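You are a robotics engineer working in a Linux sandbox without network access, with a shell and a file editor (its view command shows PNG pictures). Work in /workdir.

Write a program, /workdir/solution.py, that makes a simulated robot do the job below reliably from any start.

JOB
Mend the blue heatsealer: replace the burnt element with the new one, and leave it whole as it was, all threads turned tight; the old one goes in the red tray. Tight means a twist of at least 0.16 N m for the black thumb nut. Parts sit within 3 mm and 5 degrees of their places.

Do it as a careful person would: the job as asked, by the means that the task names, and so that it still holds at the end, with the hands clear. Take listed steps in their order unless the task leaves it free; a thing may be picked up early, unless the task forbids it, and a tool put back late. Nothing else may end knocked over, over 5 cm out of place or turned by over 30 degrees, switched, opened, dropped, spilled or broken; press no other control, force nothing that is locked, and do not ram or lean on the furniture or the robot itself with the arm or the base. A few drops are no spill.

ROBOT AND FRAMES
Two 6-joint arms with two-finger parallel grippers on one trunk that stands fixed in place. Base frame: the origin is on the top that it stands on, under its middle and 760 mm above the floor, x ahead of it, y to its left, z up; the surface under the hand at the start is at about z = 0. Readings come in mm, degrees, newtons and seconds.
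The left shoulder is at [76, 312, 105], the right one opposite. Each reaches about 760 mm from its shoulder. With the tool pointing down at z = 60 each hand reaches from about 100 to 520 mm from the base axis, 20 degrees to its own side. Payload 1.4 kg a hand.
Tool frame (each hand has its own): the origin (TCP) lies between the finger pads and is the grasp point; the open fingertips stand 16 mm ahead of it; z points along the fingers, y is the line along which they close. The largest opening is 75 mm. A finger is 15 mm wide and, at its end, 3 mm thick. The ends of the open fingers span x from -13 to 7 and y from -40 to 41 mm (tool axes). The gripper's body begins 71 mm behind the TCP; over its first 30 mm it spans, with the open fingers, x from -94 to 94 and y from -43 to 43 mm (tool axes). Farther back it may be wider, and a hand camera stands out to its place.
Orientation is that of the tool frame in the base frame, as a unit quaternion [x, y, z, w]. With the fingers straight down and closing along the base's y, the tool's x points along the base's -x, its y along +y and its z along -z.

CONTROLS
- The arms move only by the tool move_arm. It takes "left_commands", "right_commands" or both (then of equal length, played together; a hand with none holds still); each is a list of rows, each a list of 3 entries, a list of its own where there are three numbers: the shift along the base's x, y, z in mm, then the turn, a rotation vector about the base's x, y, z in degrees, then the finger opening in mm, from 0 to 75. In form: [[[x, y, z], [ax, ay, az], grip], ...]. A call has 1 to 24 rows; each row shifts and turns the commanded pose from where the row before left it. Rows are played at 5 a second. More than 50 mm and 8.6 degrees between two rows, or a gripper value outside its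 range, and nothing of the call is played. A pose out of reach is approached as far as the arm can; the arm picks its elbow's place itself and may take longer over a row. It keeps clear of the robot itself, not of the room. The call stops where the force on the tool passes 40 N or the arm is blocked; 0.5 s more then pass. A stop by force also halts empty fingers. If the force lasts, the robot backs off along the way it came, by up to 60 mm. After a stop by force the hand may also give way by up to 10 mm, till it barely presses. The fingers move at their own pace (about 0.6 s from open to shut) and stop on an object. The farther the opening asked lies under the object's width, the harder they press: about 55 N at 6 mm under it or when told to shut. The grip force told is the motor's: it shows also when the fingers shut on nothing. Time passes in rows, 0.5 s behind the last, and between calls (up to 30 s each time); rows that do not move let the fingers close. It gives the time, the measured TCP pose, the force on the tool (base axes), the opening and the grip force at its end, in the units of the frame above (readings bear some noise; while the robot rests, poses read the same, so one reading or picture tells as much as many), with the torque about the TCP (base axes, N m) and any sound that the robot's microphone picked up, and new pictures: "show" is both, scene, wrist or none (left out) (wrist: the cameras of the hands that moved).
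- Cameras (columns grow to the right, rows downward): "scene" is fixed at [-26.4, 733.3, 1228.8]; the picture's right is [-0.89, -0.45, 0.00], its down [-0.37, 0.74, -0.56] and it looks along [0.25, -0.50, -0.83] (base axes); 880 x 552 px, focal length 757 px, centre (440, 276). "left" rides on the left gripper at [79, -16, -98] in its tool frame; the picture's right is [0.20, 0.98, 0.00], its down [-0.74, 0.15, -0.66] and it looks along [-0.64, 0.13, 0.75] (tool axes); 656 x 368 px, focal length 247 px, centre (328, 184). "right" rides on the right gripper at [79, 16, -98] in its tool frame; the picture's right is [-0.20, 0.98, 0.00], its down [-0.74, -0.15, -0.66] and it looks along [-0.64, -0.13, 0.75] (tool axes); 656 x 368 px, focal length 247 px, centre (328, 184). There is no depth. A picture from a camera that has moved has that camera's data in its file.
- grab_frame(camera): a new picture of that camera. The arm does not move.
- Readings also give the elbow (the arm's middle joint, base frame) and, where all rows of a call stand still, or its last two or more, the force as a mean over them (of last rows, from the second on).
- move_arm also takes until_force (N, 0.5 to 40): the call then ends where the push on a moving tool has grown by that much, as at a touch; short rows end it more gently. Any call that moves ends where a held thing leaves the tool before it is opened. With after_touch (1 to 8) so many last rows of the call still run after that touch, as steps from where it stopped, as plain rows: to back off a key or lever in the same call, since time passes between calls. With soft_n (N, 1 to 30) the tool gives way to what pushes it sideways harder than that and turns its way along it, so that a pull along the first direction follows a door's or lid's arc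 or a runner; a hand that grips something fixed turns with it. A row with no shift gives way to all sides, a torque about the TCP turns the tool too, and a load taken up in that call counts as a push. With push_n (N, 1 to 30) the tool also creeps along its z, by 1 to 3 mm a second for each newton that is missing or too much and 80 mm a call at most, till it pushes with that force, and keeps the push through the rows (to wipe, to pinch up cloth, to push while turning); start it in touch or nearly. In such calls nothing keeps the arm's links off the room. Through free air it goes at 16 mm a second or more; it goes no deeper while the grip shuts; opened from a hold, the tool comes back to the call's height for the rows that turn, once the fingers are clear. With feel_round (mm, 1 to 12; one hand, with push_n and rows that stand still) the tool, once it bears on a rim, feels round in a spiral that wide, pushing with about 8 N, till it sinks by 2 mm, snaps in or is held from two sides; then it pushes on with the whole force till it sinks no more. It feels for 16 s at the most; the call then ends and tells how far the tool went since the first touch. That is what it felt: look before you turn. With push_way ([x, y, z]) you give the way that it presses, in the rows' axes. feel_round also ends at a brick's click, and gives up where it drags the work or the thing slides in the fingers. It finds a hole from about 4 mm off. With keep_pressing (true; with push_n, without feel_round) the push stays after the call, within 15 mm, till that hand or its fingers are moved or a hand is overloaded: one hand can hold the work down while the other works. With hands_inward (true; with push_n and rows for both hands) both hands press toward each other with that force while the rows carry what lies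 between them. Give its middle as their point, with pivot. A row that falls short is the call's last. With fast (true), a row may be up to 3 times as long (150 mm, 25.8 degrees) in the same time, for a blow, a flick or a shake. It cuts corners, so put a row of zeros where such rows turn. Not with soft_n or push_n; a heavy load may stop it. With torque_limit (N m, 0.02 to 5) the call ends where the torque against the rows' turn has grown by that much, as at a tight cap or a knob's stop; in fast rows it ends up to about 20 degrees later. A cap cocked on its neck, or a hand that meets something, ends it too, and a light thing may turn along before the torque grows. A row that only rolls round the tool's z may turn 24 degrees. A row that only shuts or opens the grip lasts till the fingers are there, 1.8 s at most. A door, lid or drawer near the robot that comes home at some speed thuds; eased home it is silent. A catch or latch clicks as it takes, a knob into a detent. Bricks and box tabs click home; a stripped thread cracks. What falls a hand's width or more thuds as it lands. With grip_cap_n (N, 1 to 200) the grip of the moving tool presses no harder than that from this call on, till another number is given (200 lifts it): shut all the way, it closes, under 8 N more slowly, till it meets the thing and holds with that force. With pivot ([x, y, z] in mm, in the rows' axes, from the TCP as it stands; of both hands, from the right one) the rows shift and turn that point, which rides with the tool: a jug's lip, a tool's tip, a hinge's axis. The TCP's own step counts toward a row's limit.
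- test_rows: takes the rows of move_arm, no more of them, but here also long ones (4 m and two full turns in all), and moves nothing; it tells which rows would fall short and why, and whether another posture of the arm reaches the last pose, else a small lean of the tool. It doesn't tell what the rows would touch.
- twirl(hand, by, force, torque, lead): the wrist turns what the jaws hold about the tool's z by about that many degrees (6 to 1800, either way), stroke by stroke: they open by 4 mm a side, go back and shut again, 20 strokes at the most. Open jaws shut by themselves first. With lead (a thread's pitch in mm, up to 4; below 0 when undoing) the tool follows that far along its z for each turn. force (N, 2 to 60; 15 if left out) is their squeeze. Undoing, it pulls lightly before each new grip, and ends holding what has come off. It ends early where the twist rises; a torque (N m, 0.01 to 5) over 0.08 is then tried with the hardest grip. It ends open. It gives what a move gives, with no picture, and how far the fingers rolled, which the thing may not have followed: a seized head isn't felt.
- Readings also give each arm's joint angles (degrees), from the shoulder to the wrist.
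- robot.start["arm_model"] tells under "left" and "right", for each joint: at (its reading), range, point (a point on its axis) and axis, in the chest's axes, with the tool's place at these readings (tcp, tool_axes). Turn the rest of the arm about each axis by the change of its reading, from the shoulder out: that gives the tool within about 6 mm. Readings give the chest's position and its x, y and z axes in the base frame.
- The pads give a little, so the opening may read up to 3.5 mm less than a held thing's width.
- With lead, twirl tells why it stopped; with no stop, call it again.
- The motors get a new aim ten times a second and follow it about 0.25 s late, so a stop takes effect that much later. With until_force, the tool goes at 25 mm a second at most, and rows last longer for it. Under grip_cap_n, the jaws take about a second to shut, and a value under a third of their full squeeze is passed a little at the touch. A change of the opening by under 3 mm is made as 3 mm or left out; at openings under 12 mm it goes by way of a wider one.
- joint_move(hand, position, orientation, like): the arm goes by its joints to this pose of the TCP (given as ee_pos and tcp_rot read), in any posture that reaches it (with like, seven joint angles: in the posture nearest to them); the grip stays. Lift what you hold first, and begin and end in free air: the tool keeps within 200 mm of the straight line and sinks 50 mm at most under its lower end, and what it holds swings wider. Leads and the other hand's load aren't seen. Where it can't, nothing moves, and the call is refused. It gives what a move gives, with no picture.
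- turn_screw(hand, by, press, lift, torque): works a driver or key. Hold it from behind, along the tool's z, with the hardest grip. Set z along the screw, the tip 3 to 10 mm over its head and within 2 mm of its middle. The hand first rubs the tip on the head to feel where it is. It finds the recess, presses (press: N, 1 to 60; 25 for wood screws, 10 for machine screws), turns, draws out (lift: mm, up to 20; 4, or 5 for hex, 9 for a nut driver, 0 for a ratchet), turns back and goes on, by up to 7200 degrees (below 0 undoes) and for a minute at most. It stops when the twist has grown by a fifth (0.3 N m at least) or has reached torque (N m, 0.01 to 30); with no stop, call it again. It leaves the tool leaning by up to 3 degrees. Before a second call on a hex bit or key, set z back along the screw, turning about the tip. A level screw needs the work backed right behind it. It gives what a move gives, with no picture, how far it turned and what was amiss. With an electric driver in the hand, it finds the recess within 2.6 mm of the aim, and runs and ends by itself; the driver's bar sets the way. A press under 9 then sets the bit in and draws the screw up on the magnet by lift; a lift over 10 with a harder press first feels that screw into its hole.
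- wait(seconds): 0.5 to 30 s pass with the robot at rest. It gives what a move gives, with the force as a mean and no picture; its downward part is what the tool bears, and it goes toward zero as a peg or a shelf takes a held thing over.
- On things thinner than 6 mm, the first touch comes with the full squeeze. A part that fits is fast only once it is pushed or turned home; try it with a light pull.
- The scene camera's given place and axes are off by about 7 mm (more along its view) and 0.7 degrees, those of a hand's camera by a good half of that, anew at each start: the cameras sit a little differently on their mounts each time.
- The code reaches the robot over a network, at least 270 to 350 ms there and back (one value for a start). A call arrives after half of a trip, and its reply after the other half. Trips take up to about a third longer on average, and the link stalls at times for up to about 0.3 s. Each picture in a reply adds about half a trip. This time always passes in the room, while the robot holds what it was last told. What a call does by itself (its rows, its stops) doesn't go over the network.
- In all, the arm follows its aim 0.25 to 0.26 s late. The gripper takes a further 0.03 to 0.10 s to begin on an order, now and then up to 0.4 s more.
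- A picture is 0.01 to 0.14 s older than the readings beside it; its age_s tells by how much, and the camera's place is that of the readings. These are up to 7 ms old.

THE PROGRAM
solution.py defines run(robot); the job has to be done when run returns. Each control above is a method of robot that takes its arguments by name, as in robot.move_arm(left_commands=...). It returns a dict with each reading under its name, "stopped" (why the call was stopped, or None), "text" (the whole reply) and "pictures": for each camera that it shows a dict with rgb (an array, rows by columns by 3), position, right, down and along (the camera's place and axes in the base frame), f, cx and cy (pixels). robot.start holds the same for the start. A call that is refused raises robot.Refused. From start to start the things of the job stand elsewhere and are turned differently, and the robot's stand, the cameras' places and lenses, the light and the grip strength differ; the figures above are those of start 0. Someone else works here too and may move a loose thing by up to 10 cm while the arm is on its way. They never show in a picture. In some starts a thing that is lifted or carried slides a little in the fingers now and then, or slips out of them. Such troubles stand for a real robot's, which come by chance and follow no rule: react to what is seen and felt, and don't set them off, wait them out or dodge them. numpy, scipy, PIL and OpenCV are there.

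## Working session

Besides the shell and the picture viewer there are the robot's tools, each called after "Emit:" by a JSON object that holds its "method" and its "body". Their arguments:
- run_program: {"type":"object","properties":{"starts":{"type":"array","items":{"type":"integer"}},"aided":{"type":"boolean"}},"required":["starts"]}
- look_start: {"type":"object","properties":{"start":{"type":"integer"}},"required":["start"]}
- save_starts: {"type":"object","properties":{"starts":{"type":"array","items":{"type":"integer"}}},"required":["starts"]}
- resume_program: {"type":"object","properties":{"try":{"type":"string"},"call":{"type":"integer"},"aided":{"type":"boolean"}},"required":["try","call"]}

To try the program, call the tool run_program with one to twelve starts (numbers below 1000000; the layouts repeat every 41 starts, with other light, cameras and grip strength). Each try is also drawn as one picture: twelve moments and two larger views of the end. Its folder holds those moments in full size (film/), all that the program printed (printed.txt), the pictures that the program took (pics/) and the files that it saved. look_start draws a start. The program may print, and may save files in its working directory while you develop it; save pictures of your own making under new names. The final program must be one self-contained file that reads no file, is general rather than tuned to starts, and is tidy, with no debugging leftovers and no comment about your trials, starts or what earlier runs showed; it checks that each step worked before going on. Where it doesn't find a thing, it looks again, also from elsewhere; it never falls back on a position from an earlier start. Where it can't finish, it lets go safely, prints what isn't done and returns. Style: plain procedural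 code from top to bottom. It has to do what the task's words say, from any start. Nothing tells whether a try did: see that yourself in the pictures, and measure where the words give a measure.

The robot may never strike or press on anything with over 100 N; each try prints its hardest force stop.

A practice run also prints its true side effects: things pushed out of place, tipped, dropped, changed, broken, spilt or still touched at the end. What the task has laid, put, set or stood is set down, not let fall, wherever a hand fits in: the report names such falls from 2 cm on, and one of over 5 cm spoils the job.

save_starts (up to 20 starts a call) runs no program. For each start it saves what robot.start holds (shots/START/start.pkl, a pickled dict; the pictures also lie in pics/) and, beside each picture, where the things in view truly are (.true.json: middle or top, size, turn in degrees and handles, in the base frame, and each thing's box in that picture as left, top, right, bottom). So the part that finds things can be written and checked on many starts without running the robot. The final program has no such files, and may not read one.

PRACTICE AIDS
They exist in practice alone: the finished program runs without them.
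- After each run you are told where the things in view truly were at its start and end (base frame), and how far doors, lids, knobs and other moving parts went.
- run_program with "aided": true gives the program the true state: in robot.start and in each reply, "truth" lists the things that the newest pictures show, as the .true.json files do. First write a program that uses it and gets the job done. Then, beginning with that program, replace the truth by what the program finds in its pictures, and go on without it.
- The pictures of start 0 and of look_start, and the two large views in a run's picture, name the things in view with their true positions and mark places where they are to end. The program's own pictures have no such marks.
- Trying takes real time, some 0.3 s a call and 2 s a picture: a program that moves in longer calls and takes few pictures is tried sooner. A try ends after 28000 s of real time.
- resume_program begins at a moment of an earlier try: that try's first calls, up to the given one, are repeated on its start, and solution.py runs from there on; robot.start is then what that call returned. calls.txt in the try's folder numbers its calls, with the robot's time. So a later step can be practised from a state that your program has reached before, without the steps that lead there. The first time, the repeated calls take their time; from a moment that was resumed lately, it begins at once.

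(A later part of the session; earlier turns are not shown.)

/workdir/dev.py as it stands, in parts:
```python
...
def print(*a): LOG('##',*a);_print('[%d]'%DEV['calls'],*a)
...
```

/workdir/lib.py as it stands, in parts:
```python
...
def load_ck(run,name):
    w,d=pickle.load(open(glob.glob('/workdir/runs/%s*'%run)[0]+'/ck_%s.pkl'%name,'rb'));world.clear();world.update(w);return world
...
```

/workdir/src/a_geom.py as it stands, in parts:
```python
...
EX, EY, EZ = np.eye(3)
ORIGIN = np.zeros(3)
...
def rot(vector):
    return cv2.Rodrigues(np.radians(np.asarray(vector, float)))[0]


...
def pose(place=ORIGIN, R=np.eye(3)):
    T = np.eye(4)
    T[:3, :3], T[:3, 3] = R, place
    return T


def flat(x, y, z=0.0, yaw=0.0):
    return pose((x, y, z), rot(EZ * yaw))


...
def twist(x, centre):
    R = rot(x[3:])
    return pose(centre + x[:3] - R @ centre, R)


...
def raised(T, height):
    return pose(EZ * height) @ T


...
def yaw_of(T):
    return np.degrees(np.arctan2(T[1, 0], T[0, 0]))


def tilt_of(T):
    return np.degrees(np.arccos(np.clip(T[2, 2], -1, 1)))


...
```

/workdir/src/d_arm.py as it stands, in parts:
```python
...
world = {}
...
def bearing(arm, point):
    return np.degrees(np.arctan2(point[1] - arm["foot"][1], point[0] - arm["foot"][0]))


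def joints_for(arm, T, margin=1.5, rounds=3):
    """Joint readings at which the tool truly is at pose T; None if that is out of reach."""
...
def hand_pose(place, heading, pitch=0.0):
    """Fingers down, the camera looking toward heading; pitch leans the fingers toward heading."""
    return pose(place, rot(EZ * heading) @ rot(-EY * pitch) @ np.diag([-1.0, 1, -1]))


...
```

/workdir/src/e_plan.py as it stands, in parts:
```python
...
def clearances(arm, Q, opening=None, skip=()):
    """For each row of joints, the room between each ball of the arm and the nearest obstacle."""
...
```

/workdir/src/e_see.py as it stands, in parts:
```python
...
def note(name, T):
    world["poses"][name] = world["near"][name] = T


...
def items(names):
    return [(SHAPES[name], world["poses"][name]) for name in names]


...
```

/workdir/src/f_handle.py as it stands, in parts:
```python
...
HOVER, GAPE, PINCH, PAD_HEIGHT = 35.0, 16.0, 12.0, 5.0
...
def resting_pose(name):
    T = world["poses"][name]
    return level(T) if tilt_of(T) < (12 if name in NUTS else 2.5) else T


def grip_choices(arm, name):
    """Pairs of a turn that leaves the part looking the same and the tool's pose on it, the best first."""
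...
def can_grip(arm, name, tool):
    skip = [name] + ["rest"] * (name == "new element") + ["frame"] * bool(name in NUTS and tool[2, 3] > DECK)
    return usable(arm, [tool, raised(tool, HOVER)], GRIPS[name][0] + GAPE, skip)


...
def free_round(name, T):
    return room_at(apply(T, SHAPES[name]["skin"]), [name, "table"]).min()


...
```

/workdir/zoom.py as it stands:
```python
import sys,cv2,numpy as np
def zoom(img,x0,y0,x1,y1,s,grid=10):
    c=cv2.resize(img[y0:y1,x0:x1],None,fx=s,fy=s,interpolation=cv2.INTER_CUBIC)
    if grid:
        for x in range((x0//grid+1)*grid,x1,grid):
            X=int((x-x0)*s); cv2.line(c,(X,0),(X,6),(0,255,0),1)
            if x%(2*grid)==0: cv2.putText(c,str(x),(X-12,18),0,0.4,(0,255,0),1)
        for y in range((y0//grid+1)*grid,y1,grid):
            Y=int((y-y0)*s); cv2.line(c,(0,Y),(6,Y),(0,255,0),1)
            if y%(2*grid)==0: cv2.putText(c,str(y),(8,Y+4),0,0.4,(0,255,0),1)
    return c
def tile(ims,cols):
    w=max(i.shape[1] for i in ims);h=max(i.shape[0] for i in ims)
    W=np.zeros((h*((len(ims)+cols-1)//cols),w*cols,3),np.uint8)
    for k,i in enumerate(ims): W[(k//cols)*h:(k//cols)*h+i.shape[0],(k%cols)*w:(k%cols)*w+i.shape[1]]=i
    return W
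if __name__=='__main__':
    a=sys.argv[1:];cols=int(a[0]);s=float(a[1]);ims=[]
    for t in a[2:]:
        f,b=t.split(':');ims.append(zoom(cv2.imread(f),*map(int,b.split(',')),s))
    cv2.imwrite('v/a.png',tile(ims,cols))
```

```bash
cd /workdir && cat src/g_nut.py src/h_job.py; cat dev.py main.py build.sh ed.py
```

```text
# ---------------------------------------------------------------- turning the nuts

NUT_PITCH, NUT_OPEN, NUT_SHUT = 10.0, 34.0, 14.0
THREAD_LEAD, THREAD_TURNS, TIGHT_READING = 0.8, 6.0, 0.34


def nut_hand(base, heading):
    """The hand's pose round a nut whose underside is at base."""
    return hand_pose(base + EZ * GRIPS["end nut"][1], heading, NUT_PITCH)


def stroke_span(arm, base):
    """The widest span of headings through which the hand can turn a nut, up to half a turn."""
    headings = bearing(arm, base) + np.arange(-110, 111, 10)
    spans, run = [], []
    for heading in headings:
        roomy = usable(arm, [raised(nut_hand(base, heading), up) for up in (5, 32)], NUT_OPEN, SEATS, (3, 11))
        run = run + [heading] if roomy else []
        spans += [(run[-19:][0], heading)] if run else []
    low, high = max(spans, key=lambda span: span[1] - span[0] - abs(sum(span) / 2 - headings[11]) / 100, default=(0, 0))
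    if high - low < 40:
        raise Trouble("the %s hand has no room to turn the nut" % arm["hand"])
    return low, high


def swing(arm, base, start, end, grip, step=20.0, hop=0.0, **options):
    """Set the grip, then swing the hand about the nut's axis from one heading to the other."""
    headings = np.linspace(start, end, int(np.ceil(abs(end - start) / step)) + 1)[1:-1]
    fast = step > 8
    if fast:
        headings = np.r_[headings, end - np.sign(end - start) * min(5, abs(end - start) / 2)]
    tools = [nut_hand(base + hop * EZ, heading) for heading in headings] + [nut_hand(base, end)]
    commands = lead(arm, [arm["q"]] + [reach(arm, T) for T in tools], arm["command"], 45, 25 if fast else 8.2)
    return send(arm, [arm["command"]] * int(grip != arm["grip"]) + commands, grip, fast=fast, **options)


def go_round_nut(arm, name, clockwise):
    """Bring the open fingers round a nut on its stud, ready for a stroke. Gives the span of the strokes."""
    base = seat_of(name)[:3, 3]
    low, high = stroke_span(arm, base)
    headings = [(low + high) / 2] + ([low, high] if clockwise else [high, low])
    above = base + 27 * EZ
    travel(arm, nut_hand(above + 15 * EZ, headings[0]), grip=NUT_OPEN)
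    if not confirm(sight(arm), name) or not seated(name):
        raise Trouble("the %s is not on its stud" % name)
    for start, end in zip(headings, headings[1:]):
        swing(arm, above, start, end, NUT_OPEN, 12)
        sight(arm)
    go(arm, nut_hand(base + EZ * THREAD_LEAD * world["turns"].get(name, 0), headings[-1]), pace=12)
    sight(arm)
    if name in world["fitted"]:
        world["fitted"].remove(name)
    return low, high


def grip_nut(arm, name, base, heading):
    settle(arm, nut_hand(base, heading), 1.6, 1.5)
    note(name, flat(*base))


def check_nut_grip(arm, name):
    if abs(arm["opening"] - GRIPS[name][0]) > 3:
        raise Trouble("the fingers lost the %s" % name)


def undo_nut(arm, name):
    """Unscrew a nut until a light pull lifts it, and hold it above its stud."""
    low, high = go_round_nut(arm, name, clockwise=False)
    for _ in range(int(10 * 360 / (high - low))):
        turns = world["turns"].get(name, 0)
        base = seat_of(name)[:3, 3] + EZ * THREAD_LEAD * min(turns, THREAD_TURNS)
        grip_nut(arm, name, base, low)
        swing(arm, base, low, high, NUT_SHUT)
        check_nut_grip(arm, name)
        world["turns"][name] = turns = turns + (high - low) / 360
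        if turns > THREAD_TURNS:
            before = true_pose(arm)[2, 3]
            go(arm, raised(nut_hand(base, high), 6.5), free=False)
            if true_pose(arm)[2, 3] > before + 3:
                world["turns"][name] = THREAD_TURNS
                hold(arm, name, inv(nut_hand(ORIGIN, 0)))
                go(arm, raised(nut_hand(base, high), 18), pace=8)
                return sight(arm)
            go(arm, nut_hand(base, high), free=False)
        swing(arm, base + 0.5 * EZ, high, low, NUT_OPEN, hop=5)
    raise Trouble("the %s does not come off" % name)


def do_up_nut(arm, name):
    """Screw a nut down in long strokes until it resists, then in short steps until it is tight."""
    low, high = go_round_nut(arm, name, clockwise=True)
    seat, heading, turned, careful, torques = seat_of(name)[:3, 3], high, 0.0, 0, [0.0]
    while np.mean(torques[-2:]) < TIGHT_READING:
        if turned > THREAD_TURNS + 3:
            world["jammed"].add(name)
            raise Trouble("the %s does not get tight" % name)
        turns = world["turns"][name]
        base = seat + EZ * THREAD_LEAD * turns
        if heading < low + 4:
            swing(arm, base + 0.5 * EZ, heading, high, NUT_OPEN, hop=5)
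            heading, torques = high, [0.0]
        if arm["grip"] == NUT_OPEN:
            grip_nut(arm, name, base, heading)
        base = base - EZ * (3 if turned < 1.5 else 1)
        if careful:
            end = heading - 4
            swing(arm, base, heading, end, NUT_SHUT, 4)
            torques.append(abs(arm["torque"][2]))
            careful = max(careful - 1, int(torques[-1] > 0.13))
        elif swing(arm, base, heading, low, NUT_SHUT, 20 if turns > 1 else 7, torque_limit=0.2)["stopped"]:
            end, careful = heading + wrap(yaw_of(true_pose(arm)) + 180 - heading), 8
        else:
            end, careful = low, 8 * int(abs(arm["torque"][2]) > 0.15)
        check_nut_grip(arm, name)
        turned, world["turns"][name] = turned + (heading - end) / 360, max(turns - (heading - end) / 360, 0)
        heading = end
    swing(arm, seat, heading, heading + 3, NUT_SHUT, 4)
    set_grip(arm, NUT_OPEN)
    go(arm, nut_hand(seat + 27 * EZ, heading + 3), pace=12)
    view = sight(arm)
    note(name, flat(*seat + 2 * EZ))
    if not check_part(view, name, 1.5) or abs(world["poses"][name][2, 3] - seat[2]) > 2.2:
        world["jammed"].add(name)
        raise Trouble("the %s has stuck before it was down" % name)
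    note(name, flat(*seat))
    world["fitted"].append(name)
    return np.mean(torques[-2:])


# ---------------------------------------------------------------- the job

def get_bearings(arm):
    """Find how the camera sits on the hand, and learn the arm's error from several views of the sealer."""
    seen, side = 0, 1 if arm["hand"] == "right" else -1
    for turn, x in ((0, -40), (-35, 0), (35, -60), (0, 60), (-60, -100), (60, 0)):
        if seen < 3 and go_to_see(arm, apply(world["poses"]["sealer"], [side * x, 0, DECK]), side * turn):
            if not arm["seen"]:
                mount, share = fit_mount(arm["hand"], snapshot(arm), arm["opening"])
                if share < 0.55:
                    continue
                arm["mount"] = mount
            seen += sight(arm)["sealer"]
    if seen < 2:
        raise Trouble("the %s hand does not see the sealer" % arm["hand"])


def find_sealer(arm):
    picture = world["robot"].start["pictures"]["scene"]
    axes = Rotation.from_matrix(np.array([picture["right"], picture["down"], picture["along"]]).T)
    middle = np.array([380.0, 0, 0])
    T = search_sealer(make_view(picture, pose(picture["position"], axes.as_matrix())), middle, 280)
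    for heading in (35, 55, 15, 75):
        if T is None:
            go(arm, raised(true_pose(arm), 190 - true_pose(arm)[2, 3]))
            go(arm, hand_pose((260, -200, 210), heading, 22))
            T = search_sealer(look(arm), middle, 280)
    if T is None:
        raise Trouble("the sealer is nowhere to be seen")
    place_sealer(T)


def survey(arm, _):
    if "sealer" not in world["poses"]:
        find_sealer(arm)
    get_bearings(arm)
    for name in ("new element", "tray"):
        if name not in world["poses"]:
            world["near"][name] = pose(arm["foot"] + (260, 130, 0))
            find(arm, name)
    T = world["poses"]["new element"]
    if T[2, 3] > REST_TOP / 2:
        world["fixtures"].append(("rest", flat(*T[:2, 3], 0, yaw_of(T)), box(100, 13, 0, REST_TOP)))


def lift_off(arm, name):
    """Take a part from the sealer, or from wherever it has got to."""
    if name in NUTS and name in world["poses"] and seated(name):
        return undo_nut(arm, name)
    grip = approach(arm, name)
    if name in NUTS and seated(name):
        return undo_nut(arm, name)
    take(arm, name, grip)


def take_off(arm, name):
    if not arm["seen"]:
        get_bearings(arm)
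    if name not in world["poses"]:
        approach(arm, name)
    T = world["poses"][name]
    if T[2, 3] > 4 or tilt_of(T) > 5 or free_round(name, T) < 15:
        lift_off(arm, name)
        set_down(arm, parking_place)


def in_tray(name):
    ends = apply(inv(world["poses"]["tray"]) @ world["poses"][name], SHAPES[name]["skin"])
    return (np.abs(ends[:, :2]) < (122, 39)).all() and ends[:, 2].max() < 22


def discard(arm, name):
    if "tray" not in world["poses"]:
        find(arm, "tray")
    lift_off(arm, name)
    set_down(arm, place_in_tray)
    if not in_tray(name):
        raise Trouble("the %s is not in the tray" % name)


def put_on(arm, name):
    seat = seat_of(name)
    if name in NUTS:
        seat = flat(*seat[:3, 3], np.mean(stroke_span(arm, seat[:3, 3])))
    if name == "cover":
        element = inv(seat) @ world["poses"]["new element"]
        seat = seat @ flat(0, element[1, 3], 0, yaw_of(element))
    grip = approach(arm, name, seat)
    if not seated(name):
        take(arm, name, grip)
        if not can_grip(arm, name, seat @ inv(arm["hold"])):
            raise Trouble("the %s has to be gripped anew" % name)
        carry(arm, raised(seat, ENTRIES[name][1] + 6))
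        ease_in(arm, seat)
        release(arm)
        if not seated(name):
            raise Trouble("the %s does not sit right" % name)
    if name not in NUTS:
        T = world["poses"][name]
        note(name, flat(*T[:2, 3], seat[2, 3], yaw_of(T)))
        world["fitted"].append(name)


def screw_on(arm, name):
    if name in world["jammed"]:
        take_off(arm, name)
        world["jammed"].remove(name)
    put_on(arm, name)
    print("the %s is tight at a reading of %.2f N m" % (name, do_up_nut(arm, name)))


def let_go(arm):
    """Lower the held part on to whatever is under it and open the fingers."""
    name = arm["held"]
    for _ in range(3):
        room = room_at(apply(world["poses"][name], SHAPES[name]["skin"]), [name]).min()
        go(arm, raised(true_pose(arm), -max(room, 0)), pace=4, free=False)
    world["fallen"].add(name)
    release(arm)


def withdraw(arm):
    """Set down what the hand holds, open it and lift it clear."""
    if arm["held"]:
        try:
            return set_down(arm, parking_place)
        except Trouble as trouble:
            print("trouble:", trouble)
    if arm["held"]:
        let_go(arm)
    elif room_at(true_pose(arm)[None, :3, 3])[0] < 45:
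        set_grip(arm, max(min(arm["opening"] + 10, 75), arm["grip"]))
        rise(arm, 30)


def rest(arm, _=None):
    heading = 55 if arm["hand"] == "left" else -25
    travel(arm, hand_pose(arm["foot"] * (1, 1, 0) + rot(EZ * heading) @ (260, 0, 150), heading, 10))


def persist(step, arm, name):
    """Do a step, and begin it anew when it goes wrong. Tells whether it was done."""
    for attempt in range(8):
        try:
            if attempt:
                withdraw(world["arms"][world["busy"] or arm["hand"]])
            if world["busy"] not in (None, arm["hand"]):
                rest(world["arms"][world["busy"]])
            world["busy"] = arm["hand"]
            step(arm, name)
            return True
        except (Trouble, world["robot"].Refused) as trouble:
            print("trouble:", trouble)
    return False


STEPS = (("find the sealer, the new element and the tray", survey, "right", None),
         ("take the end nut off", take_off, "right", "end nut"),
         ("take the hinge nut off", take_off, "left", "hinge nut"),
         ("take the frame off", take_off, "right", "frame"),
         ("take the cover off", take_off, "right", "cover"),
         ("put the burnt element in the tray", discard, "right", "burnt element"),
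         ("fit the new element", put_on, "right", "new element"),
         ("fit the cover", put_on, "right", "cover"),
         ("fit the frame", put_on, "right", "frame"),
         ("screw the end nut on", screw_on, "right", "end nut"),
         ("screw the hinge nut on", screw_on, "left", "hinge nut"),
         ("take the hands away", rest, "left", None))


def run(robot):
    set_up(robot)
    for index, (_, step, hand, name) in enumerate(STEPS):
        if not persist(step, world["arms"][hand], name):
            print("not done:", "; ".join(words for words, *_ in STEPS[index:]))
            return
    print("the sealer is mended")


# ======== development only
import pickle, time, os, traceback
np.set_printoptions(suppress=True, precision=2, linewidth=170)
DEV={'n':0,'calls':0,'last':{'time':0},'log':open('log.txt','w',buffering=1),'truth':{}}
CAP=1700
_print=print
def LOG(*a): _print('[%d|%.0f]'%(DEV['calls'],DEV['last'].get('time',0)),*a,file=DEV['log'])
def print(*a): LOG('##',*a);_print('[%d]'%DEV['calls'],*a)
TN={'frame':'clamp frame','cover':'brown element cover','burnt element':'burnt element','new element':'element','end nut':'black thumb nut','hinge nut':'black thumb nut','tray':'red tray','sealer':'blue heatsealer'}
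def xt(name): return [(t['centre'],t['yaw'],t.get('tilt')) for t in DEV['last'].get('truth',[]) if t['name']==TN[name]]
def rel(T): g=inv(world['poses']['sealer'])@T;return '(%.1f %.1f %.1f|%.1f %.1f %.1f)'%(*g[:3,3],*Rotation.from_matrix(g[:3,:3]).as_euler('xyz',degrees=True))
_look=look
def look(arm):
    v=_look(arm);DEV['n']+=1;v['n']=DEV['n']
    os.makedirs('looks',exist_ok=True)
    pickle.dump(dict(png=cv2.imencode('.png',v['rgb'])[1],pose=v['pose'],f=v['f'],hand=arm['hand'],mount=arm['mount'],opening=arm['opening'],q=arm['q'],play=arm['play'],read=chain(arm,arm['q'])[0],
       poses=dict(world['poses']),near=dict(world['near']),fixtures=list(world['fixtures']),fallen=set(world['fallen']),fitted=list(world['fitted']),held=arm['held'],hold=arm['hold'],call=DEV['calls'],truth=DEV['last'].get('truth')),open('looks/%03d.pkl'%v['n'],'wb'))
    for t in DEV['last'].get('truth',[]):
        if t['name'] in('red tray','blue heatsealer','element'):
            o=DEV['truth'].get(t['name'])
            if o is not None and np.abs(np.subtract(o,t['centre'])).max()>1.5 and arm['held']!='new element': LOG('   TRUTH moved',t['name'],o,t['centre'],t['yaw'])
            DEV['truth'][t['name']]=t['centre']
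    return v
class Counter:
    def __init__(s,robot): s.r=robot;s.start=robot.start;s.Refused=robot.Refused
    def __getattr__(s,k):
        f=getattr(s.r,k)
        def g(*a,**kw):
            assert DEV['last'].get('time',0)<CAP,'time cap'
            DEV['calls']+=1;r=f(*a,**kw);DEV['last']=r
            x=[l for l in r['text'].split('\n') if not l.startswith(('left_','right_','time:','chest ','left joints','right joints')) and l.strip() and 'pictur' not in l]
            if x and k=='move_arm': LOG('   <%s>'%(' | '.join(x)[:300]))
            return r
        return g
def checkpoint(name):
    LOG('== checkpoint',name,'call',DEV['calls'],'look',DEV['n'])
    pickle.dump(({k:v for k,v in world.items() if k!='robot'},{k:DEV[k] for k in('n','calls')}),open('ck_%s.pkl'%name,'wb'))
def restore(robot,fn):
    w,d=pickle.load(open(fn,'rb'));world.clear();world.update(w,robot=robot);world.setdefault('jammed',set());DEV.update(d)
def wrapf(name,after,before=None):
    f=globals()[name]
    def g(*a,**k):
        c=DEV['calls'];t=time.process_time();b=before(*a,**k) if before else None
        r=f(*a,**k);m=after(r,b,*a,**k)
        if m: LOG(m+(' {%d calls}'%(DEV['calls']-c) if DEV['calls']>c else '')+(' {%.0fs cpu}'%(time.process_time()-t) if time.process_time()-t>3 else ''))
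        return r
    globals()[name]=g
wrapf('match_sealer',lambda r,b,view,tool,spread:'  look %d sealer sp %.1f %s %.2f n%d'%(view.get('n',0),spread[:3].max(),r['twist'].round(1),r['share'],r['count']))
wrapf('search_sealer',lambda r,b,*a:'  search_sealer %s'%(None if r is None else (r[:3,3].round(),round(yaw_of(r),1)),))
wrapf('fit_part',lambda r,b,*a,**k:DEV.update(fp=r))
_fm=fit_mount
def fp(): return '%.2f n%d'%(DEV['fp']['share'],DEV['fp']['count'])
wrapf('sight_held',lambda r,b,arm,view:'    held %s %s %s slid %s %s'%(arm['held'],fp(),rel(world['poses'][arm['held']]),gap(inv(b)@arm['hold'],np.eye(4)).round(1),xt(arm['held'])),lambda arm,view:arm['hold'])
wrapf('check_part',lambda r,b,view,name,*a:'    check %s %s %s %s %s'%(name,r,fp(),rel(DEV['fp']['pose']),xt(name)))
wrapf('search_part',lambda r,b,view,name,*a:'    SEARCH %s %s %s'%(name,rel(world['poses'][name]) if r else None,xt(name)))
wrapf('plan',lambda r,b,arm,goal:'  plan %d'%len(r) if len(r)>1 else None)
wrapf('carry',lambda r,b,arm,goal:'  carried to %s at %s'%(rel(goal),rel(true_pose(arm)@arm['hold'])))
wrapf('choose_grip',lambda r,b,arm,name,goal:'  grip %s x %.0f pitch %.0f at %s'%(name,r[0,3],180-tilt_of(r),rel(world['poses'][name])))
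wrapf('take',lambda r,b,arm,name,grip:'  took %s opening %.1f'%(name,arm['opening']))
wrapf('creep',lambda r,b,arm,T,*a:'      creep %s want %s got %s F %s'%(r,ends_off(arm['held'],T).round(1).ravel(),ends_off(arm['held'],true_pose(arm)@arm['hold']).round(1).ravel(),arm['force']))
wrapf('sink',lambda r,b,arm,seat,s,e:'  sink %s %s'%(e,r))
wrapf('stroke_span',lambda r,b,*a:'  span %.0f %.0f'%r)
wrapf('swing',lambda r,b,arm,base,s,e,grip,*a,**k:'      swing %.0f>%.0f %s %s F %s M %.2f o %.1f'%(s,e,'shut' if grip<20 else 'open',gap(true_pose(arm),nut_hand(base,e))[[0,1,2,5]].round(1),arm['force'],arm['torque'][2],arm['opening']))
wrapf('fit_mount',lambda r,b,hand,p,o:'  mount %s %s %.2f / start %s'%(hand,gap(r[0],mount_pose(hand,np.zeros(6))).round(1),r[1],(lambda m:(gap(m[0],mount_pose(hand,np.zeros(6))).round(1),round(m[1],2)))(_fm(hand,world['robot'].start['pictures'][hand],75))))
JL=open('joints.txt','w',buffering=1)
wrapf('send',lambda r,b,arm,c,*a,**k:_print(DEV['calls'],int(arm['hand']=='left'),len(c),int(bool(arm['held'])),*np.r_[b,arm['command'],arm['q'],arm['sag'],arm['force']].round(3),file=JL),lambda arm,*a,**k:arm['q'])
_persist=persist
def persist(step,arm,name):
    i=[k for k,s in enumerate(STEPS) if s[1] is step and s[3]==name][0]
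    checkpoint(str(i));LOG('=====',STEPS[i][0]);return _persist(step,arm,name)
_run=run
def run(robot):
    robot=Counter(robot)
    try:
        if RESUME:
            restore(robot,'/workdir/runs/%s/ck_%d.pkl'%RESUME)
        else: set_up(robot)
        for index,(_,step,hand,name) in enumerate(STEPS):
            if index<(RESUME[1] if RESUME else 0) or index>LAST: continue
            if not persist(step,world['arms'][hand],name): print('NOT DONE',index);break
        else: print('ALL DONE')
        checkpoint('end')
    except Exception: print(traceback.format_exc())
RESUME=None;LAST=99
cat src/*.py dev.py main.py > solution.py
import re
def sub(fn,a,b,count=1):
    fn='/workdir/'+(fn if fn in('dev.py','lib.py') else 'src/'+fn);s=open(fn).read()
    assert s.count(a)>=1,('missing',fn,a[:60])
    assert count!=1 or s.count(a)==1,('many',fn,a[:60])
    open(fn,'w').write(s.replace(a,b))
def setf(fn,name,text):
    """replace top-level function"""
    fn='/workdir/src/'+fn;s=open(fn).read()
    m=re.search(r'^def %s\(.*?(?=^\S|\Z)'%name,s[:],re.S|re.M) if False else None
    i=s.index('\ndef %s('%name)+1
    m=re.search(r'\n\n\n(?=\S)|\n*\Z',s[i:]);j=i+m.start()
    open(fn,'w').write(s[:i]+text.strip('\n')+s[j:] if text else s[:i]+s[i+m.end():])
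```

```bash
cd /workdir && cat lib.py; cat t19.py; cat t16.py; cat st.sh; tail -40 runs/024_start22/log.txt | cut -c1-220
```

```text
import glob,pickle,json,os,sys
for _f in sorted(glob.glob('/workdir/src/*.py')): exec(compile(open(_f).read(),_f,'exec'))
np.set_printoptions(suppress=True, precision=2, linewidth=170)
from zoom import zoom,tile
def start(n): return pickle.load(open('/workdir/shots/%d/start.pkl'%n,'rb'))
def true_things(n): return json.load(open(glob.glob('/workdir/shots/%d/pics/*scene.true.json'%n)[0]))['things']
def sealer_of(n):
    c=[t for t in true_things(n) if t['name']=='blue heatsealer'][0]['centre'];return flat(c[0]+6,c[1]-116,0,90)
def cam_pose(p): return pose(p['position'],Rotation.from_matrix(np.array([p['right'],p['down'],p['along']]).T).as_matrix())
def load_look(fn):
    d=pickle.load(open(fn,'rb'));rgb=cv2.imdecode(d['png'],1)
    v=make_view(dict(rgb=rgb,f=d['f'],cx=328,cy=184),d['pose']);v['mask']=finger_mask(d['hand'],v,d['mount'],d['opening']);v['d']=d
    return v
def wire(img,view,T,lo,hi,s=1,col=(0,255,0),off=(0,0)):
    import itertools
    C=np.array(list(itertools.product(*zip(lo,hi))),float)
    for i in range(8):
        for j in range(i):
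            if bin(i^j).count('1')==1:
                P=apply(T,np.linspace(C[i],C[j],12));ok=(P-view['pose'][:3,3])@view['pose'][:3,2]>10
                u=((project(view,P[ok])+.5-off)*s*8).astype(np.int32)
                if len(u)>1: cv2.polylines(img,[u],False,col,1,cv2.LINE_AA,3)
def dots(img,view,items,others=(),s=1,off=(0,0)):
    for k,it in enumerate(items):
        P,n,_=visible_edges(view,[it],[i for i in items if i is not it]+list(others))
        for p in project(view,P): cv2.circle(img,tuple(((p+.5-off)*s).astype(int)),1,[(0,255,0),(0,0,255),(255,255,0),(255,0,255)][k%4],-1)
def big(view,s,box=None):
    im=view['rgb'][...,::-1]
    if box: im=im[box[1]:box[3],box[0]:box[2]]
    return cv2.resize(im,None,fx=s,fy=s,interpolation=cv2.INTER_CUBIC)
ALL=['sealer','burnt element','cover','frame','end nut','hinge nut']
def items_at(S,names=ALL): return [(SHAPES[n],S@SEATS.get(n,np.eye(4))) for n in names]
def load_ck(run,name):
    w,d=pickle.load(open(glob.glob('/workdir/runs/%s*'%run)[0]+'/ck_%s.pkl'%name,'rb'));world.clear();world.update(w);return world
def at_look(run,ck,n):
    load_ck(run,ck);v=load_look(glob.glob('/workdir/runs/%s*'%run)[0]+'/looks/%03d.pkl'%n);d=v['d']
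    world.update(poses=dict(d['poses']),near=dict(d['near']),fixtures=list(d['fixtures']),fallen=set(d['fallen']),fitted=list(d['fitted']))
    arm=world['arms'][d['hand']];arm.update(q=d['q'],play=d['play'],opening=d['opening'],held=d['held'],hold=d['hold']);return arm,v
def rel(T): g=inv(world['poses']['sealer'])@T;return '(%.1f %.1f %.1f|%.1f %.1f %.1f)'%(*g[:3,3],*Rotation.from_matrix(g[:3,:3]).as_euler('xyz',degrees=True))
from lib import *
import lib
from multiprocessing import Pool
TN={'frame':('clamp frame',5.85),'cover':('brown element cover',5),'burnt element':('burnt element',3.85),'new element':('element',3.85)}
base_outline=lib.outline
def variant(lo,hi):
    def outline(edges, T, eye):
        points,tangents,seen=base_outline(edges,T,eye)
        n1,n2=[edges[:, i:i + 3] @ T[:3, :3].T for i in (6, 9)]
        a, b = (n1 * unit(eye - points)).sum(1), (n2 * unit(eye - points)).sum(1)
        m=np.minimum(a,b)
        return points,tangents,seen&~((edges[:,12]==0)&(m>lo)&(m<hi))
    return outline
V=[base_outline,variant(0.0,0.2)]
def job(run):
    n0=int(run.split('start')[1]);St=sealer_of(n0);out={}
    for fn in sorted(glob.glob(run+'/looks/*.pkl')):
        d=pickle.load(open(fn,'rb'));nm=d['held']
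        if nm not in TN or len(out.get(nm,[]))>=5: continue
        P=d['poses'];S=P['sealer'];names=['sealer']+d['fitted']
        if np.abs((inv(S)@P[nm])[:2,3]).max()>10: continue
        tr=[np.array(t['centre']) for t in d['truth'] if t['name']==TN[nm][0]]
        if not tr: continue
        v=load_look(fn);tool=v['pose']@inv(d['mount']);lib.outline=base_outline
        f=fit(v,[(SHAPES[k],P[k]) for k in names],tool[:3,3],np.array([2,2,2,.6,.6,.6]),[(SHAPES[k],T) for k,T in P.items() if k not in names],1)
        if f['count']<60: continue
        tool=inv(f['move'])@tool;v['pose']=tool@d['mount'];row=[]
        for o in V:
            lib.outline=o
            g=fit_part(v,nm,tool@d['hold'],[6,.6,4,.8,.05,.4],[(SHAPES[k],X) for k,X in P.items() if k!=nm],apply(inv(d['hold']),12*EZ),2)
            row+=list((apply(St@inv(S)@g['pose'],TN[nm][1]*EZ)-tr[0])@St[:3,:3])+[g['share']]
        out.setdefault(nm,[]).append(row)
    return {k:np.mean(o,0) for k,o in out.items()}
runs=sorted(glob.glob('runs/024_*'))+[r for r in sorted(glob.glob('runs/021_*')) if r[-6:] not in('start0','start7')]
R=Pool(2).map(job,runs)
for nm in TN:
    A=np.array([r[nm] for r in R if nm in r]);print(nm,len(A))
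    for k in range(len(V)):
        B=A[:,4*k:4*k+4];print('  v%d mean'%k,B.mean(0),'rms',np.sqrt((B[:,:3]**2).mean(0)),'z',B[:,2].round(1))
from lib import *
import lib
for run in sorted(glob.glob('runs/021_*')):
    n0=int(run.split('start')[1]);St=sealer_of(n0);out={}
    cks=[k for k in (3,'end') if os.path.exists(run+'/ck_%s.pkl'%k)]
    for fn in sorted(glob.glob(run+'/looks/*.pkl')):
        d=pickle.load(open(fn,'rb'))
        if d['held'] not in NUTS: continue
        arm,v=at_look(os.path.basename(run)+'/../'+os.path.basename(run),3,int(fn[-7:-4])) if False else (None,load_look(fn))
        P=d['poses'];S=P['sealer'];names=['sealer']+d['fitted']
        tool=v['pose']@inv(d['mount'])
        f=fit(v,[(SHAPES[k],P[k]) for k in names],tool[:3,3],np.array([2,2,2,.6,.6,.6]),[(SHAPES[k],T) for k,T in P.items() if k not in names],1)
        if f['count']<250: continue
        tool=inv(f['move'])@tool;v['pose']=tool@d['mount']
        hold=inv(nut_hand(ORIGIN,0));T=tool@hold
        g=fit_part(v,d['held'],T,[6,.6,4,.8,.05,.4],[(SHAPES[k],X) for k,X in P.items() if k!=d['held']],apply(inv(hold),12*EZ),3)
        c=apply(St@inv(S)@g['pose'],8*EZ)
        tr=[np.array(t['centre']) for t in d['truth'] if t['name']=='black thumb nut']
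        if not tr: continue
        t=min(tr,key=lambda t:np.linalg.norm(t-c))
        if np.linalg.norm(t-c)>12: continue
        R=(St@inv(S)@T)[:3,:3]
        out.setdefault(d['hand'],[]).append(np.r_[(c-t)@R,(apply(St@inv(S)@T,8*EZ)-t)@R,g['share']])
    for h,o in out.items():
        o=np.array(o);print(n0,h,len(o),'soft %.1f'%softness(start(n0)['pictures'][h]['rgb']),'fit err',o[:,:3].mean(0).round(1),o[:,:3].std(0).round(1),'nominal err',o[:,3:6].mean(0).round(1),'share %.2f'%o[:,6].mean())
for r in runs/$1_*; do echo "$r: $(grep -E '=====|  sink |trouble' $r/log.txt | sed -E 's/^\[[0-9]+\|[0-9]+\] +//; s/===== (fit the new |fit the |screw the )/\n   /; s/=====.*//; s/sink \(([-0-9.]+), ([-0-9.]+)\) (T|F)[a-z]+ \{([0-9]+) calls\}/\3\4/; s/## trouble:/!!/; s/\{[0-9]+s cpu\}//' | tr '\n' ' ' | sed 's/  */ /g')"; done
[416|800]       swing 122>-38 shut [ 0.5 -0.2  1.4  0.1] F [ 1.4 -0.4  1.6] M 0.06 o 24.8 {2 calls}
[417|803]       swing -38>122 open [ 0.8  1.1 -0.  -0.2] F [0.2 0.3 0.2] M 0.01 o 33.6 {1 calls}
[418|810]    <stopped in row 17 (right hand): the torque grew by the amount asked; the commanded pose is now the measured one>
[418|810]       swing 122>-38 shut [ 0.8  0.8  0.8 66.1] F [-0.9 -0.3 -0.4] M -0.10 o 24.1 {1 calls}
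[419|811]       swing 28>24 shut [1.2 0.3 1.1 1.8] F [-1.4 -2.2  0.3] M 0.23 o 24.1 {1 calls}
[420|812]       swing 24>20 shut [1.2 0.3 1.  2.4] F [0.1 0.2 4. ] M 0.22 o 24.1 {1 calls}
[421|813]       swing 20>16 shut [ 1.5 -0.1  1.1  2.5] F [0.  0.6 5.2] M 0.26 o 24.1 {1 calls}
[422|815]       swing 16>12 shut [1.3 0.  1.1 2.9] F [0.9 0.1 4. ] M 0.28 o 24.1 {1 calls}
[423|816]       swing 12>8 shut [ 1.6 -0.3  1.5  3.2] F [1.5 1.7 2.3] M 0.34 o 24.1 {1 calls}
[424|817]       swing 8>4 shut [ 1.5 -0.1  1.5  3.4] F [1.1 0.4 2.9] M 0.39 o 24.1 {1 calls}
[425|818]       swing 4>7 shut [1.3 0.  0.3 0.4] F [0.8 2.6 1.2] M 0.06 o 24.1 {1 calls}
[428|821]   look 80 sealer sp 2.2 [ 0.1  0.2  0.1 -0.1  0.3  0.2] 0.91 n476
[428|821]     check end nut True 0.97 n57 (-114.1 0.9 66.0|-0.0 0.9 -89.5) [([246.0, 274.0, 8.0], -83.0, 0), ([350.0, -26.0, 73.0], -125.0, 0)]
[428|821] ## the end nut is tight at a reading of 0.36 N m
[428|821] == checkpoint 10 call 428 look 80
[428|821] ===== screw the hinge nut on
[429|825]   span -69 51
[429|825]   grip hinge nut x 0 pitch 10 at (185.6 105.4 1.4|-0.5 0.2 -158.6)
[429|825]   plan 4
[431|832]   look 81 sealer sp 1.9 [-0.2  0.5 -0.5 -0.1 -0.3 -0.1] 0.86 n135
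[431|832]     check hinge nut False 0.00 n0 (185.6 105.4 1.4|-0.5 0.2 -158.6) [([273.0, 325.0, 8.0], -82.0, 0), ([350.0, -26.0, 73.0], -125.0, 0)]
[431|832]     check hinge nut False 0.22 n11 (190.2 65.9 8.7|-1.6 0.3 -158.6) [([273.0, 325.0, 8.0], -82.0, 0), ([350.0, -26.0, 73.0], -125.0, 0)]
[431|832]     SEARCH hinge nut (236.2 77.1 0.1|0.1 -0.1 172.8) [([273.0, 325.0, 8.0], -82.0, 0), ([350.0, -26.0, 73.0], -125.0, 0)]
[431|832] ## trouble: the left hand cannot get at the hinge nut
[431|832]   span -69 51
[431|832] ## trouble: the left hand cannot get at the hinge nut
[431|832]   span -69 51
[431|832] ## trouble: the left hand cannot get at the hinge nut
[431|832]   span -69 51
[431|832] ## trouble: the left hand cannot get at the hinge nut
[431|832]   span -69 51
[431|832] ## trouble: the left hand cannot get at the hinge nut
[431|832]   span -69 51
[431|832] ## trouble: the left hand cannot get at the hinge nut
[431|832]   span -69 51
[431|832] ## trouble: the left hand cannot get at the hinge nut
[431|832]   span -69 51
[431|832] ## trouble: the left hand cannot get at the hinge nut
[431|832] ## NOT DONE 10
[431|832] == checkpoint end call 431 look 81
```

```bash
cd /workdir && cat > t21.py <<'E'
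from lib import *
load_ck('024_start22','end');arm=world['arms']['left'];name='hinge nut'
print({h:a['foot'] for h,a in world['arms'].items()}, arm['range'])
T=resting_pose(name);print(T[:3,3],bearing(arm,T[:3,3]))
for turn,grip in grip_choices(arm,name):
    tool=T@turn@grip
    qs=[joints_for(arm,t,3) for t in (tool,raised(tool,HOVER))]
    s='yaw %.0f pitch %.0f '%(yaw_of(T@turn),180-tilt_of(grip))
    if any(q is None for q in qs):
        qq=[joints_for(arm,t,-90) for t in (tool,raised(tool,HOVER))];print(s,'limit',qq)
    else:
        r=clearances(arm,np.array(qs),40.5,[name]);print(s,r[:,:20].min().round(1),r[:,20:].min().round(1),r.min(0).argmin())
E
python t21.py; grep -h "TRUTH moved\|SEARCH" runs/02[14]_*/log.txt | cut -c1-200 | head -60
```

```text
{'left': array([ 60.2, 300. ,  64.2]), 'right': array([  60.2, -300. ,   64.2])} [[-148.  173.]
 [ -88.  118.]
 [   2.  175.]
 [ -88.   88.]
 [   2.  178.]
 [-118.  118.]]
[283.84 319.39   0.15] 4.955931623100747
yaw 5 pitch 10  -25.8 -38.8 36
yaw -15 pitch 10  -15.6 -33.9 36
yaw 25 pitch 10  -6.3 -44.2 36
yaw -35 pitch 10  -14.0 -31.5 36
yaw 45 pitch 10  3.0 -42.4 36
yaw -55 pitch 10  -21.7 -34.3 36
yaw 65 pitch 10  7.9 -38.5 36
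yaw -75 pitch 10  -15.7 -38.4 36
yaw 85 pitch 10  8.0 -39.2 36
yaw -95 pitch 10  limit [None, None]
yaw 105 pitch 10  limit [None, None]
yaw 5 pitch 22  -8.2 -21.2 36
yaw -15 pitch 22  -1.3 -23.9 36
yaw 25 pitch 22  -14.3 -18.1 36
yaw -35 pitch 22  -11.7 -28.7 36
yaw 45 pitch 22  -2.0 -17.1 36
yaw -55 pitch 22  -12.0 -35.8 36
yaw 65 pitch 22  8.5 -23.5 36
yaw -75 pitch 22  -2.4 -43.5 36
yaw 85 pitch 22  8.5 -29.6 36
yaw -95 pitch 22  limit [None, None]
yaw 105 pitch 22  limit [None, None]
yaw 5 pitch 5  -15.6 -33.3 35
yaw -15 pitch 5  -24.8 -33.7 35
yaw 25 pitch 5  -4.2 -39.0 35
yaw -35 pitch 5  -20.7 -28.9 21
yaw 45 pitch 5  8.0 -29.3 44
yaw -55 pitch 5  -21.8 -25.0 20
yaw 65 pitch 5  8.0 -16.6 44
yaw -75 pitch 5  -24.0 -17.3 9
yaw 85 pitch 5  8.0 -4.1 36
yaw -95 pitch 5  limit [None, None]
yaw 105 pitch 5  limit [None, None]
[8|19]     SEARCH new element None [([260.0, -130.0, 18.0], -90.0, 0)]
[10|26]     SEARCH new element (-168.1 140.4 14.1|-0.6 -0.7 -0.2) [([260.0, -130.0, 18.0], -90.0, 0)]
[12|31]     SEARCH new element None [([260.0, -130.0, 18.0], -90.0, 0)]
[14|38]     SEARCH new element (-167.9 140.0 14.8|0.2 0.2 -0.1) [([260.0, -130.0, 18.0], -90.0, 0)]
[16|45]     SEARCH tray (-310.4 -39.9 0.0|0.0 0.0 90.2) [([440.0, -270.0, 11.0], 0.0, 0)]
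[18|50]     SEARCH tray (-310.8 -38.1 0.0|0.0 0.0 -90.0) [([440.0, -270.0, 11.0], 0.0, 0)]
[82|190]     SEARCH tray (-309.2 -38.9 0.0|0.0 0.0 -89.9) [([440.0, -270.0, 11.0], 0.0, 0)]
[224|488]     SEARCH tray (-308.9 -40.2 0.0|0.0 0.0 -89.9) [([440.0, -270.0, 11.0], 0.0, 0)]
[229|497]    TRUTH moved red tray [440.0, -270.0, 11.0] [441.0, -272.0, 11.0] 0.0
[705|1086]    TRUTH moved element [218.0, -132.0, 14.0] [217.0, -132.0, 4.0] -90.0
[918|1349]    TRUTH moved element [218.0, -131.0, 11.0] [217.0, -130.0, 4.0] -90.0
[1155|1641]    TRUTH moved element [217.0, -130.0, 11.0] [215.0, -131.0, 4.0] -89.0
[8|19]     SEARCH new element (-168.1 141.1 15.0|-0.2 0.2 180.0) [([260.0, -130.0, 18.0], -90.0, 0)]
[10|24]     SEARCH new element (-168.1 141.7 15.1|0.2 -0.1 -0.1) [([260.0, -130.0, 18.0], -90.0, 0)]
[12|30]     SEARCH tray (-308.8 -40.5 0.0|0.0 0.0 -89.9) [([440.0, -270.0, 11.0], 0.0, 0)]
[14|34]     SEARCH tray (-312.0 -37.9 0.0|0.0 0.0 -90.2) [([440.0, -270.0, 11.0], 0.0, 0)]
[75|171]     SEARCH tray (-309.0 -41.0 0.0|0.0 0.0 90.0) [([440.0, -270.0, 11.0], 0.0, 0)]
[150|337]     SEARCH hinge nut (133.5 94.4 -0.5|-0.0 0.0 -15.6) [([305.0, 172.0, 8.0], 0.0, 0), ([390.0, -152.0, 8.0], -20.0, 0)]
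[152|343]     SEARCH hinge nut (132.7 94.6 -0.4|-0.2 0.1 -163.5) [([305.0, 172.0, 8.0], 0.0, 0), ([390.0, -152.0, 8.0], -20.0, 0)]
[215|472]     SEARCH tray (-308.7 -39.4 0.0|0.0 0.0 89.9) [([440.0, -270.0, 11.0], 0.0, 0)]
[8|19]     SEARCH new element (-167.8 140.2 14.1|-0.4 -0.4 0.1) [([260.0, -130.0, 18.0], -90.0, 0)]
[10|24]     SEARCH new element (-168.2 141.1 15.1|-0.4 -0.1 -0.0) [([260.0, -130.0, 18.0], -90.0, 0)]
[12|29]     SEARCH tray (-308.7 -40.9 0.0|0.0 0.0 90.1) [([440.0, -270.0, 11.0], 0.0, 0)]
[14|34]     SEARCH tray (-309.3 -40.2 0.0|0.0 0.0 -90.0) [([440.0, -270.0, 11.0], 0.0, 0)]
[77|172]     SEARCH tray (-309.0 -41.3 0.0|0.0 0.0 89.9) [([440.0, -270.0, 11.0], 0.0, 0)]
[211|466]     SEARCH tray (-308.2 -40.8 0.0|0.0 0.0 90.0) [([440.0, -270.0, 11.0], 0.0, 0)]
[8|20]     SEARCH new element None [([210.0, -180.0, 18.0], -90.0, 0)]
[10|25]     SEARCH new element (-166.0 140.6 12.6|0.1 0.0 180.0) [([210.0, -180.0, 18.0], -90.0, 0)]
[12|30]     SEARCH new element (-168.0 140.2 14.3|-0.0 -0.0 179.9) [([210.0, -180.0, 18.0], -90.0, 0)]
[14|36]     SEARCH tray (-308.6 -40.8 0.0|0.0 0.0 89.8) [([390.0, -320.0, 11.0], 0.0, 0)]
[16|41]     SEARCH tray (-308.7 -40.1 0.0|0.0 0.0 -89.6) [([390.0, -320.0, 11.0], 0.0, 0)]
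[75|178]     SEARCH tray (-308.5 -37.4 0.0|0.0 0.0 -89.8) [([390.0, -320.0, 11.0], 0.0, 0)]
[213|472]     SEARCH tray (-308.8 -40.6 0.0|0.0 0.0 90.0) [([390.0, -320.0, 11.0], 0.0, 0)]
[8|19]     SEARCH new element (-167.9 140.8 14.9|0.1 0.2 -0.2) [([260.0, -130.0, 18.0], -90.0, 0)]
[10|24]     SEARCH new element (-168.4 141.3 15.2|-0.2 0.1 -180.0) [([260.0, -130.0, 18.0], -90.0, 0)]
[12|30]     SEARCH tray (-308.9 -41.2 0.0|0.0 0.0 89.9) [([440.0, -270.0, 11.0], 0.0, 0)]
[14|34]     SEARCH tray (-309.9 -38.6 0.0|0.0 0.0 90.2) [([440.0, -270.0, 11.0], 0.0, 0)]
[75|169]     SEARCH tray (-308.8 -41.5 0.0|0.0 0.0 89.9) [([440.0, -270.0, 11.0], 0.0, 0)]
[218|466]     SEARCH tray (-308.4 -40.9 0.0|0.0 0.0 -89.8) [([440.0, -270.0, 11.0], 0.0, 0)]
[8|20]     SEARCH new element (-164.1 139.8 12.1|-0.3 -0.4 179.9) [([210.0, -80.0, 18.0], -90.0, 0)]
[10|25]     SEARCH new element (-167.8 141.2 15.7|-0.2 0.0 -0.1) [([210.0, -80.0, 18.0], -90.0, 0)]
[12|30]     SEARCH tray (-309.7 -40.3 0.0|0.0 0.0 89.8) [([390.0, -220.0, 11.0], 0.0, 0)]
[14|35]     SEARCH tray (-310.7 -38.3 0.0|0.0 0.0 -90.0) [([390.0, -220.0, 11.0], 0.0, 0)]
[79|174]     SEARCH tray (-309.1 -41.3 0.0|0.0 0.0 90.3) [([390.0, -220.0, 11.0], 0.0, 0)]
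[212|454]     SEARCH tray (-309.3 -40.0 0.0|0.0 0.0 -89.9) [([390.0, -220.0, 11.0], 0.0, 0)]
[8|19]     SEARCH new element None [([260.0, -130.0, 18.0], -90.0, 0)]
[10|25]     SEARCH new element (-168.8 140.2 15.6|0.7 -0.0 180.0) [([260.0, -130.0, 18.0], -90.0, 0)]
[12|30]     SEARCH new element None [([260.0, -130.0, 18.0], -90.0, 0)]
[14|37]     SEARCH new element (-168.5 140.0 14.3|-0.2 0.1 180.0) [([260.0, -130.0, 18.0], -90.0, 0)]
[16|44]     SEARCH tray (-308.4 -40.7 0.0|0.0 0.0 89.8) [([440.0, -270.0, 11.0], 0.0, 0)]
[18|49]     SEARCH tray (-307.6 -38.8 0.0|0.0 0.0 90.0) [([440.0, -270.0, 11.0], 0.0, 0)]
[89|198]     SEARCH tray (-309.1 -43.2 0.0|0.0 0.0 -90.0) [([440.0, -270.0, 11.0], 0.0, 0)]
[222|490]     SEARCH tray (-308.5 -40.8 0.0|0.0 0.0 -89.9) [([440.0, -270.0, 11.0], 0.0, 0)]
[541|1005]     SEARCH hinge nut (139.9 112.0 -0.4|0.2 -0.0 26.6) [([288.0, 178.0, 8.0], -154.0, 0), ([400.0, -76.0, 73.0], -132.0, 0)]
[543|1011]     SEARCH hinge nut (139.0 112.1 -0.2|-0.1 -0.2 72.5) [([288.0, 178.0, 8.0], -154.0, 0), ([400.0, -76.0, 73.0], -132.0, 0)]
[8|20]     SEARCH new element (-168.3 140.8 14.1|0.3 -0.3 0.1) [([260.0, -80.0, 18.0], -90.0, 0)]
[10|25]     SEARCH new element (-168.0 141.4 15.0|0.4 0.2 180.0) [([260.0, -80.0, 18.0], -90.0, 0)]
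[12|30]     SEARCH tray (-309.8 -41.0 0.0|0.0 0.0 -90.1) [([440.0, -220.0, 11.0], 0.0, 0)]
[14|35]     SEARCH tray (-313.2 -38.0 0.0|0.0 0.0 -90.1) [([440.0, -220.0, 11.0], 0.0, 0)]
[72|168]     SEARCH tray (-309.7 -44.0 0.0|0.0 0.0 89.8) [([440.0, -220.0, 11.0], 0.0, 0)]
```

View /workdir/runs/024_start22/film.png

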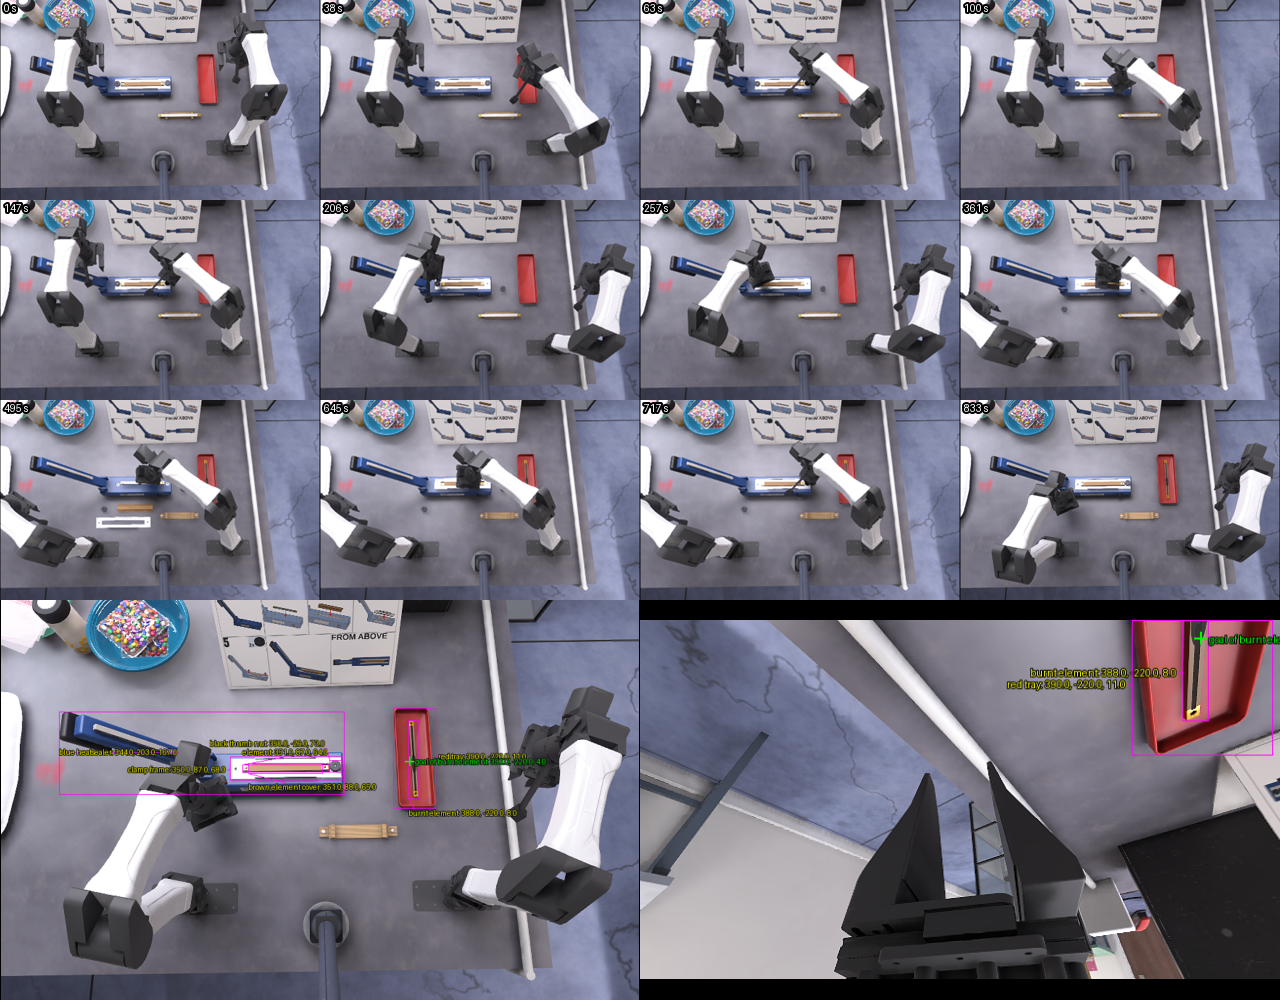

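```bash
cd /workdir && cat > t22.py <<'E'
from lib import *
import lib
from multiprocessing import Pool
def nut_choices(arm,T,pitches,rolls):
    ahead = bearing(arm, T[:3, 3]) - yaw_of(T)
    return [(flat(0,0,0,ahead+turn), twist(np.r_[ORIGIN,roll*EX],11*EZ)@hand_pose(ORIGIN,0,pitch)) for roll in rolls for pitch in pitches for turn in sorted(range(-100,101,20),key=abs)]
def grip_at(pitch,roll):
    R=rot(roll*EX)@hand_pose(ORIGIN,0,pitch)[:3,:3]
    return pose(np.array([2,0,11.7+abs(roll)*0.2])-12*R[:,2],R)
SETS=[((10,22,-5),(0,)),((32,-20,-35),(0,)),((10,22,-5,32,-20,-35),(12,-12)),((10,22,-5,32,-20,-35),(24,-24))]
def job(a):
    run,hand,y=a
    load_ck(run,10);arm=world['arms'][hand];name='hinge nut';S=world['poses']['sealer']
    oth=world['arms']['left' if hand=='right' else 'right'];h=55 if oth['hand']=='left' else -25
    oth['q']=joints_for(oth,hand_pose(oth['foot'] * (1, 1, 0) + rot(EZ * h) @ (260, 0, 150), h, 10))
    for a_ in (arm,): a_['seen']=[]
    row=''
    for x in range(-60,341,20):
        T=S@flat(x,y);note(name,T)
        if free_round(name,T)<1: row+='#';continue
        ch='.'
        for k,(ps,rs) in enumerate(SETS):
            if any(can_grip(arm,name,flat(*T[:3,3],bearing(arm,T[:3,3])+t)@grip_at(p,r)) for r in rs for p in ps for t in sorted(range(-100,101,20),key=abs)): ch=str(k);break
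        row+=ch
    return '%4d '%y+row
if __name__=='__main__':
  with Pool(2) as P:
    for run in ('024_start22','024_start0'):
        print(run);print('\n'.join(P.map(job,[(run,'left',y) for y in range(-80,221,20)],1)))
E
time python t22.py
```

```text
024_start22
 -80 ###################23
 -60 00...2000.........333
 -40 ##############....232
 -20 ##############...3222
   0 ##############...3221
  20 ##############3333111
  40 ##############3222110
  60 111111111111122221100
  80 000000000000101111000
 100 000000000000000100000
 120 #00000000000000000000
 140 #00000000000000000000
 160 #00000000000000000000
 180 000000000000000000000
 200 000000000000000000000
 220 000000000000111110000
024_start0
 -80 ###################32
 -60 22....200.........222
 -40 ##############....222
 -20 ##############...3121
   0 ##############..33111
  20 ##############3333111
  40 ##############2222110
  60 111111111111122221110
  80 000000000000101111100
 100 000000000000000010000
 120 #00000000000000000000
 140 #00000000000000000000
 160 #00000000000000000000
 180 000000000000000000000
 200 000000000000000000000
 220 000000000000000000000
real	1m29.899s
user	2m56.670s
sys	0m0.067s
```

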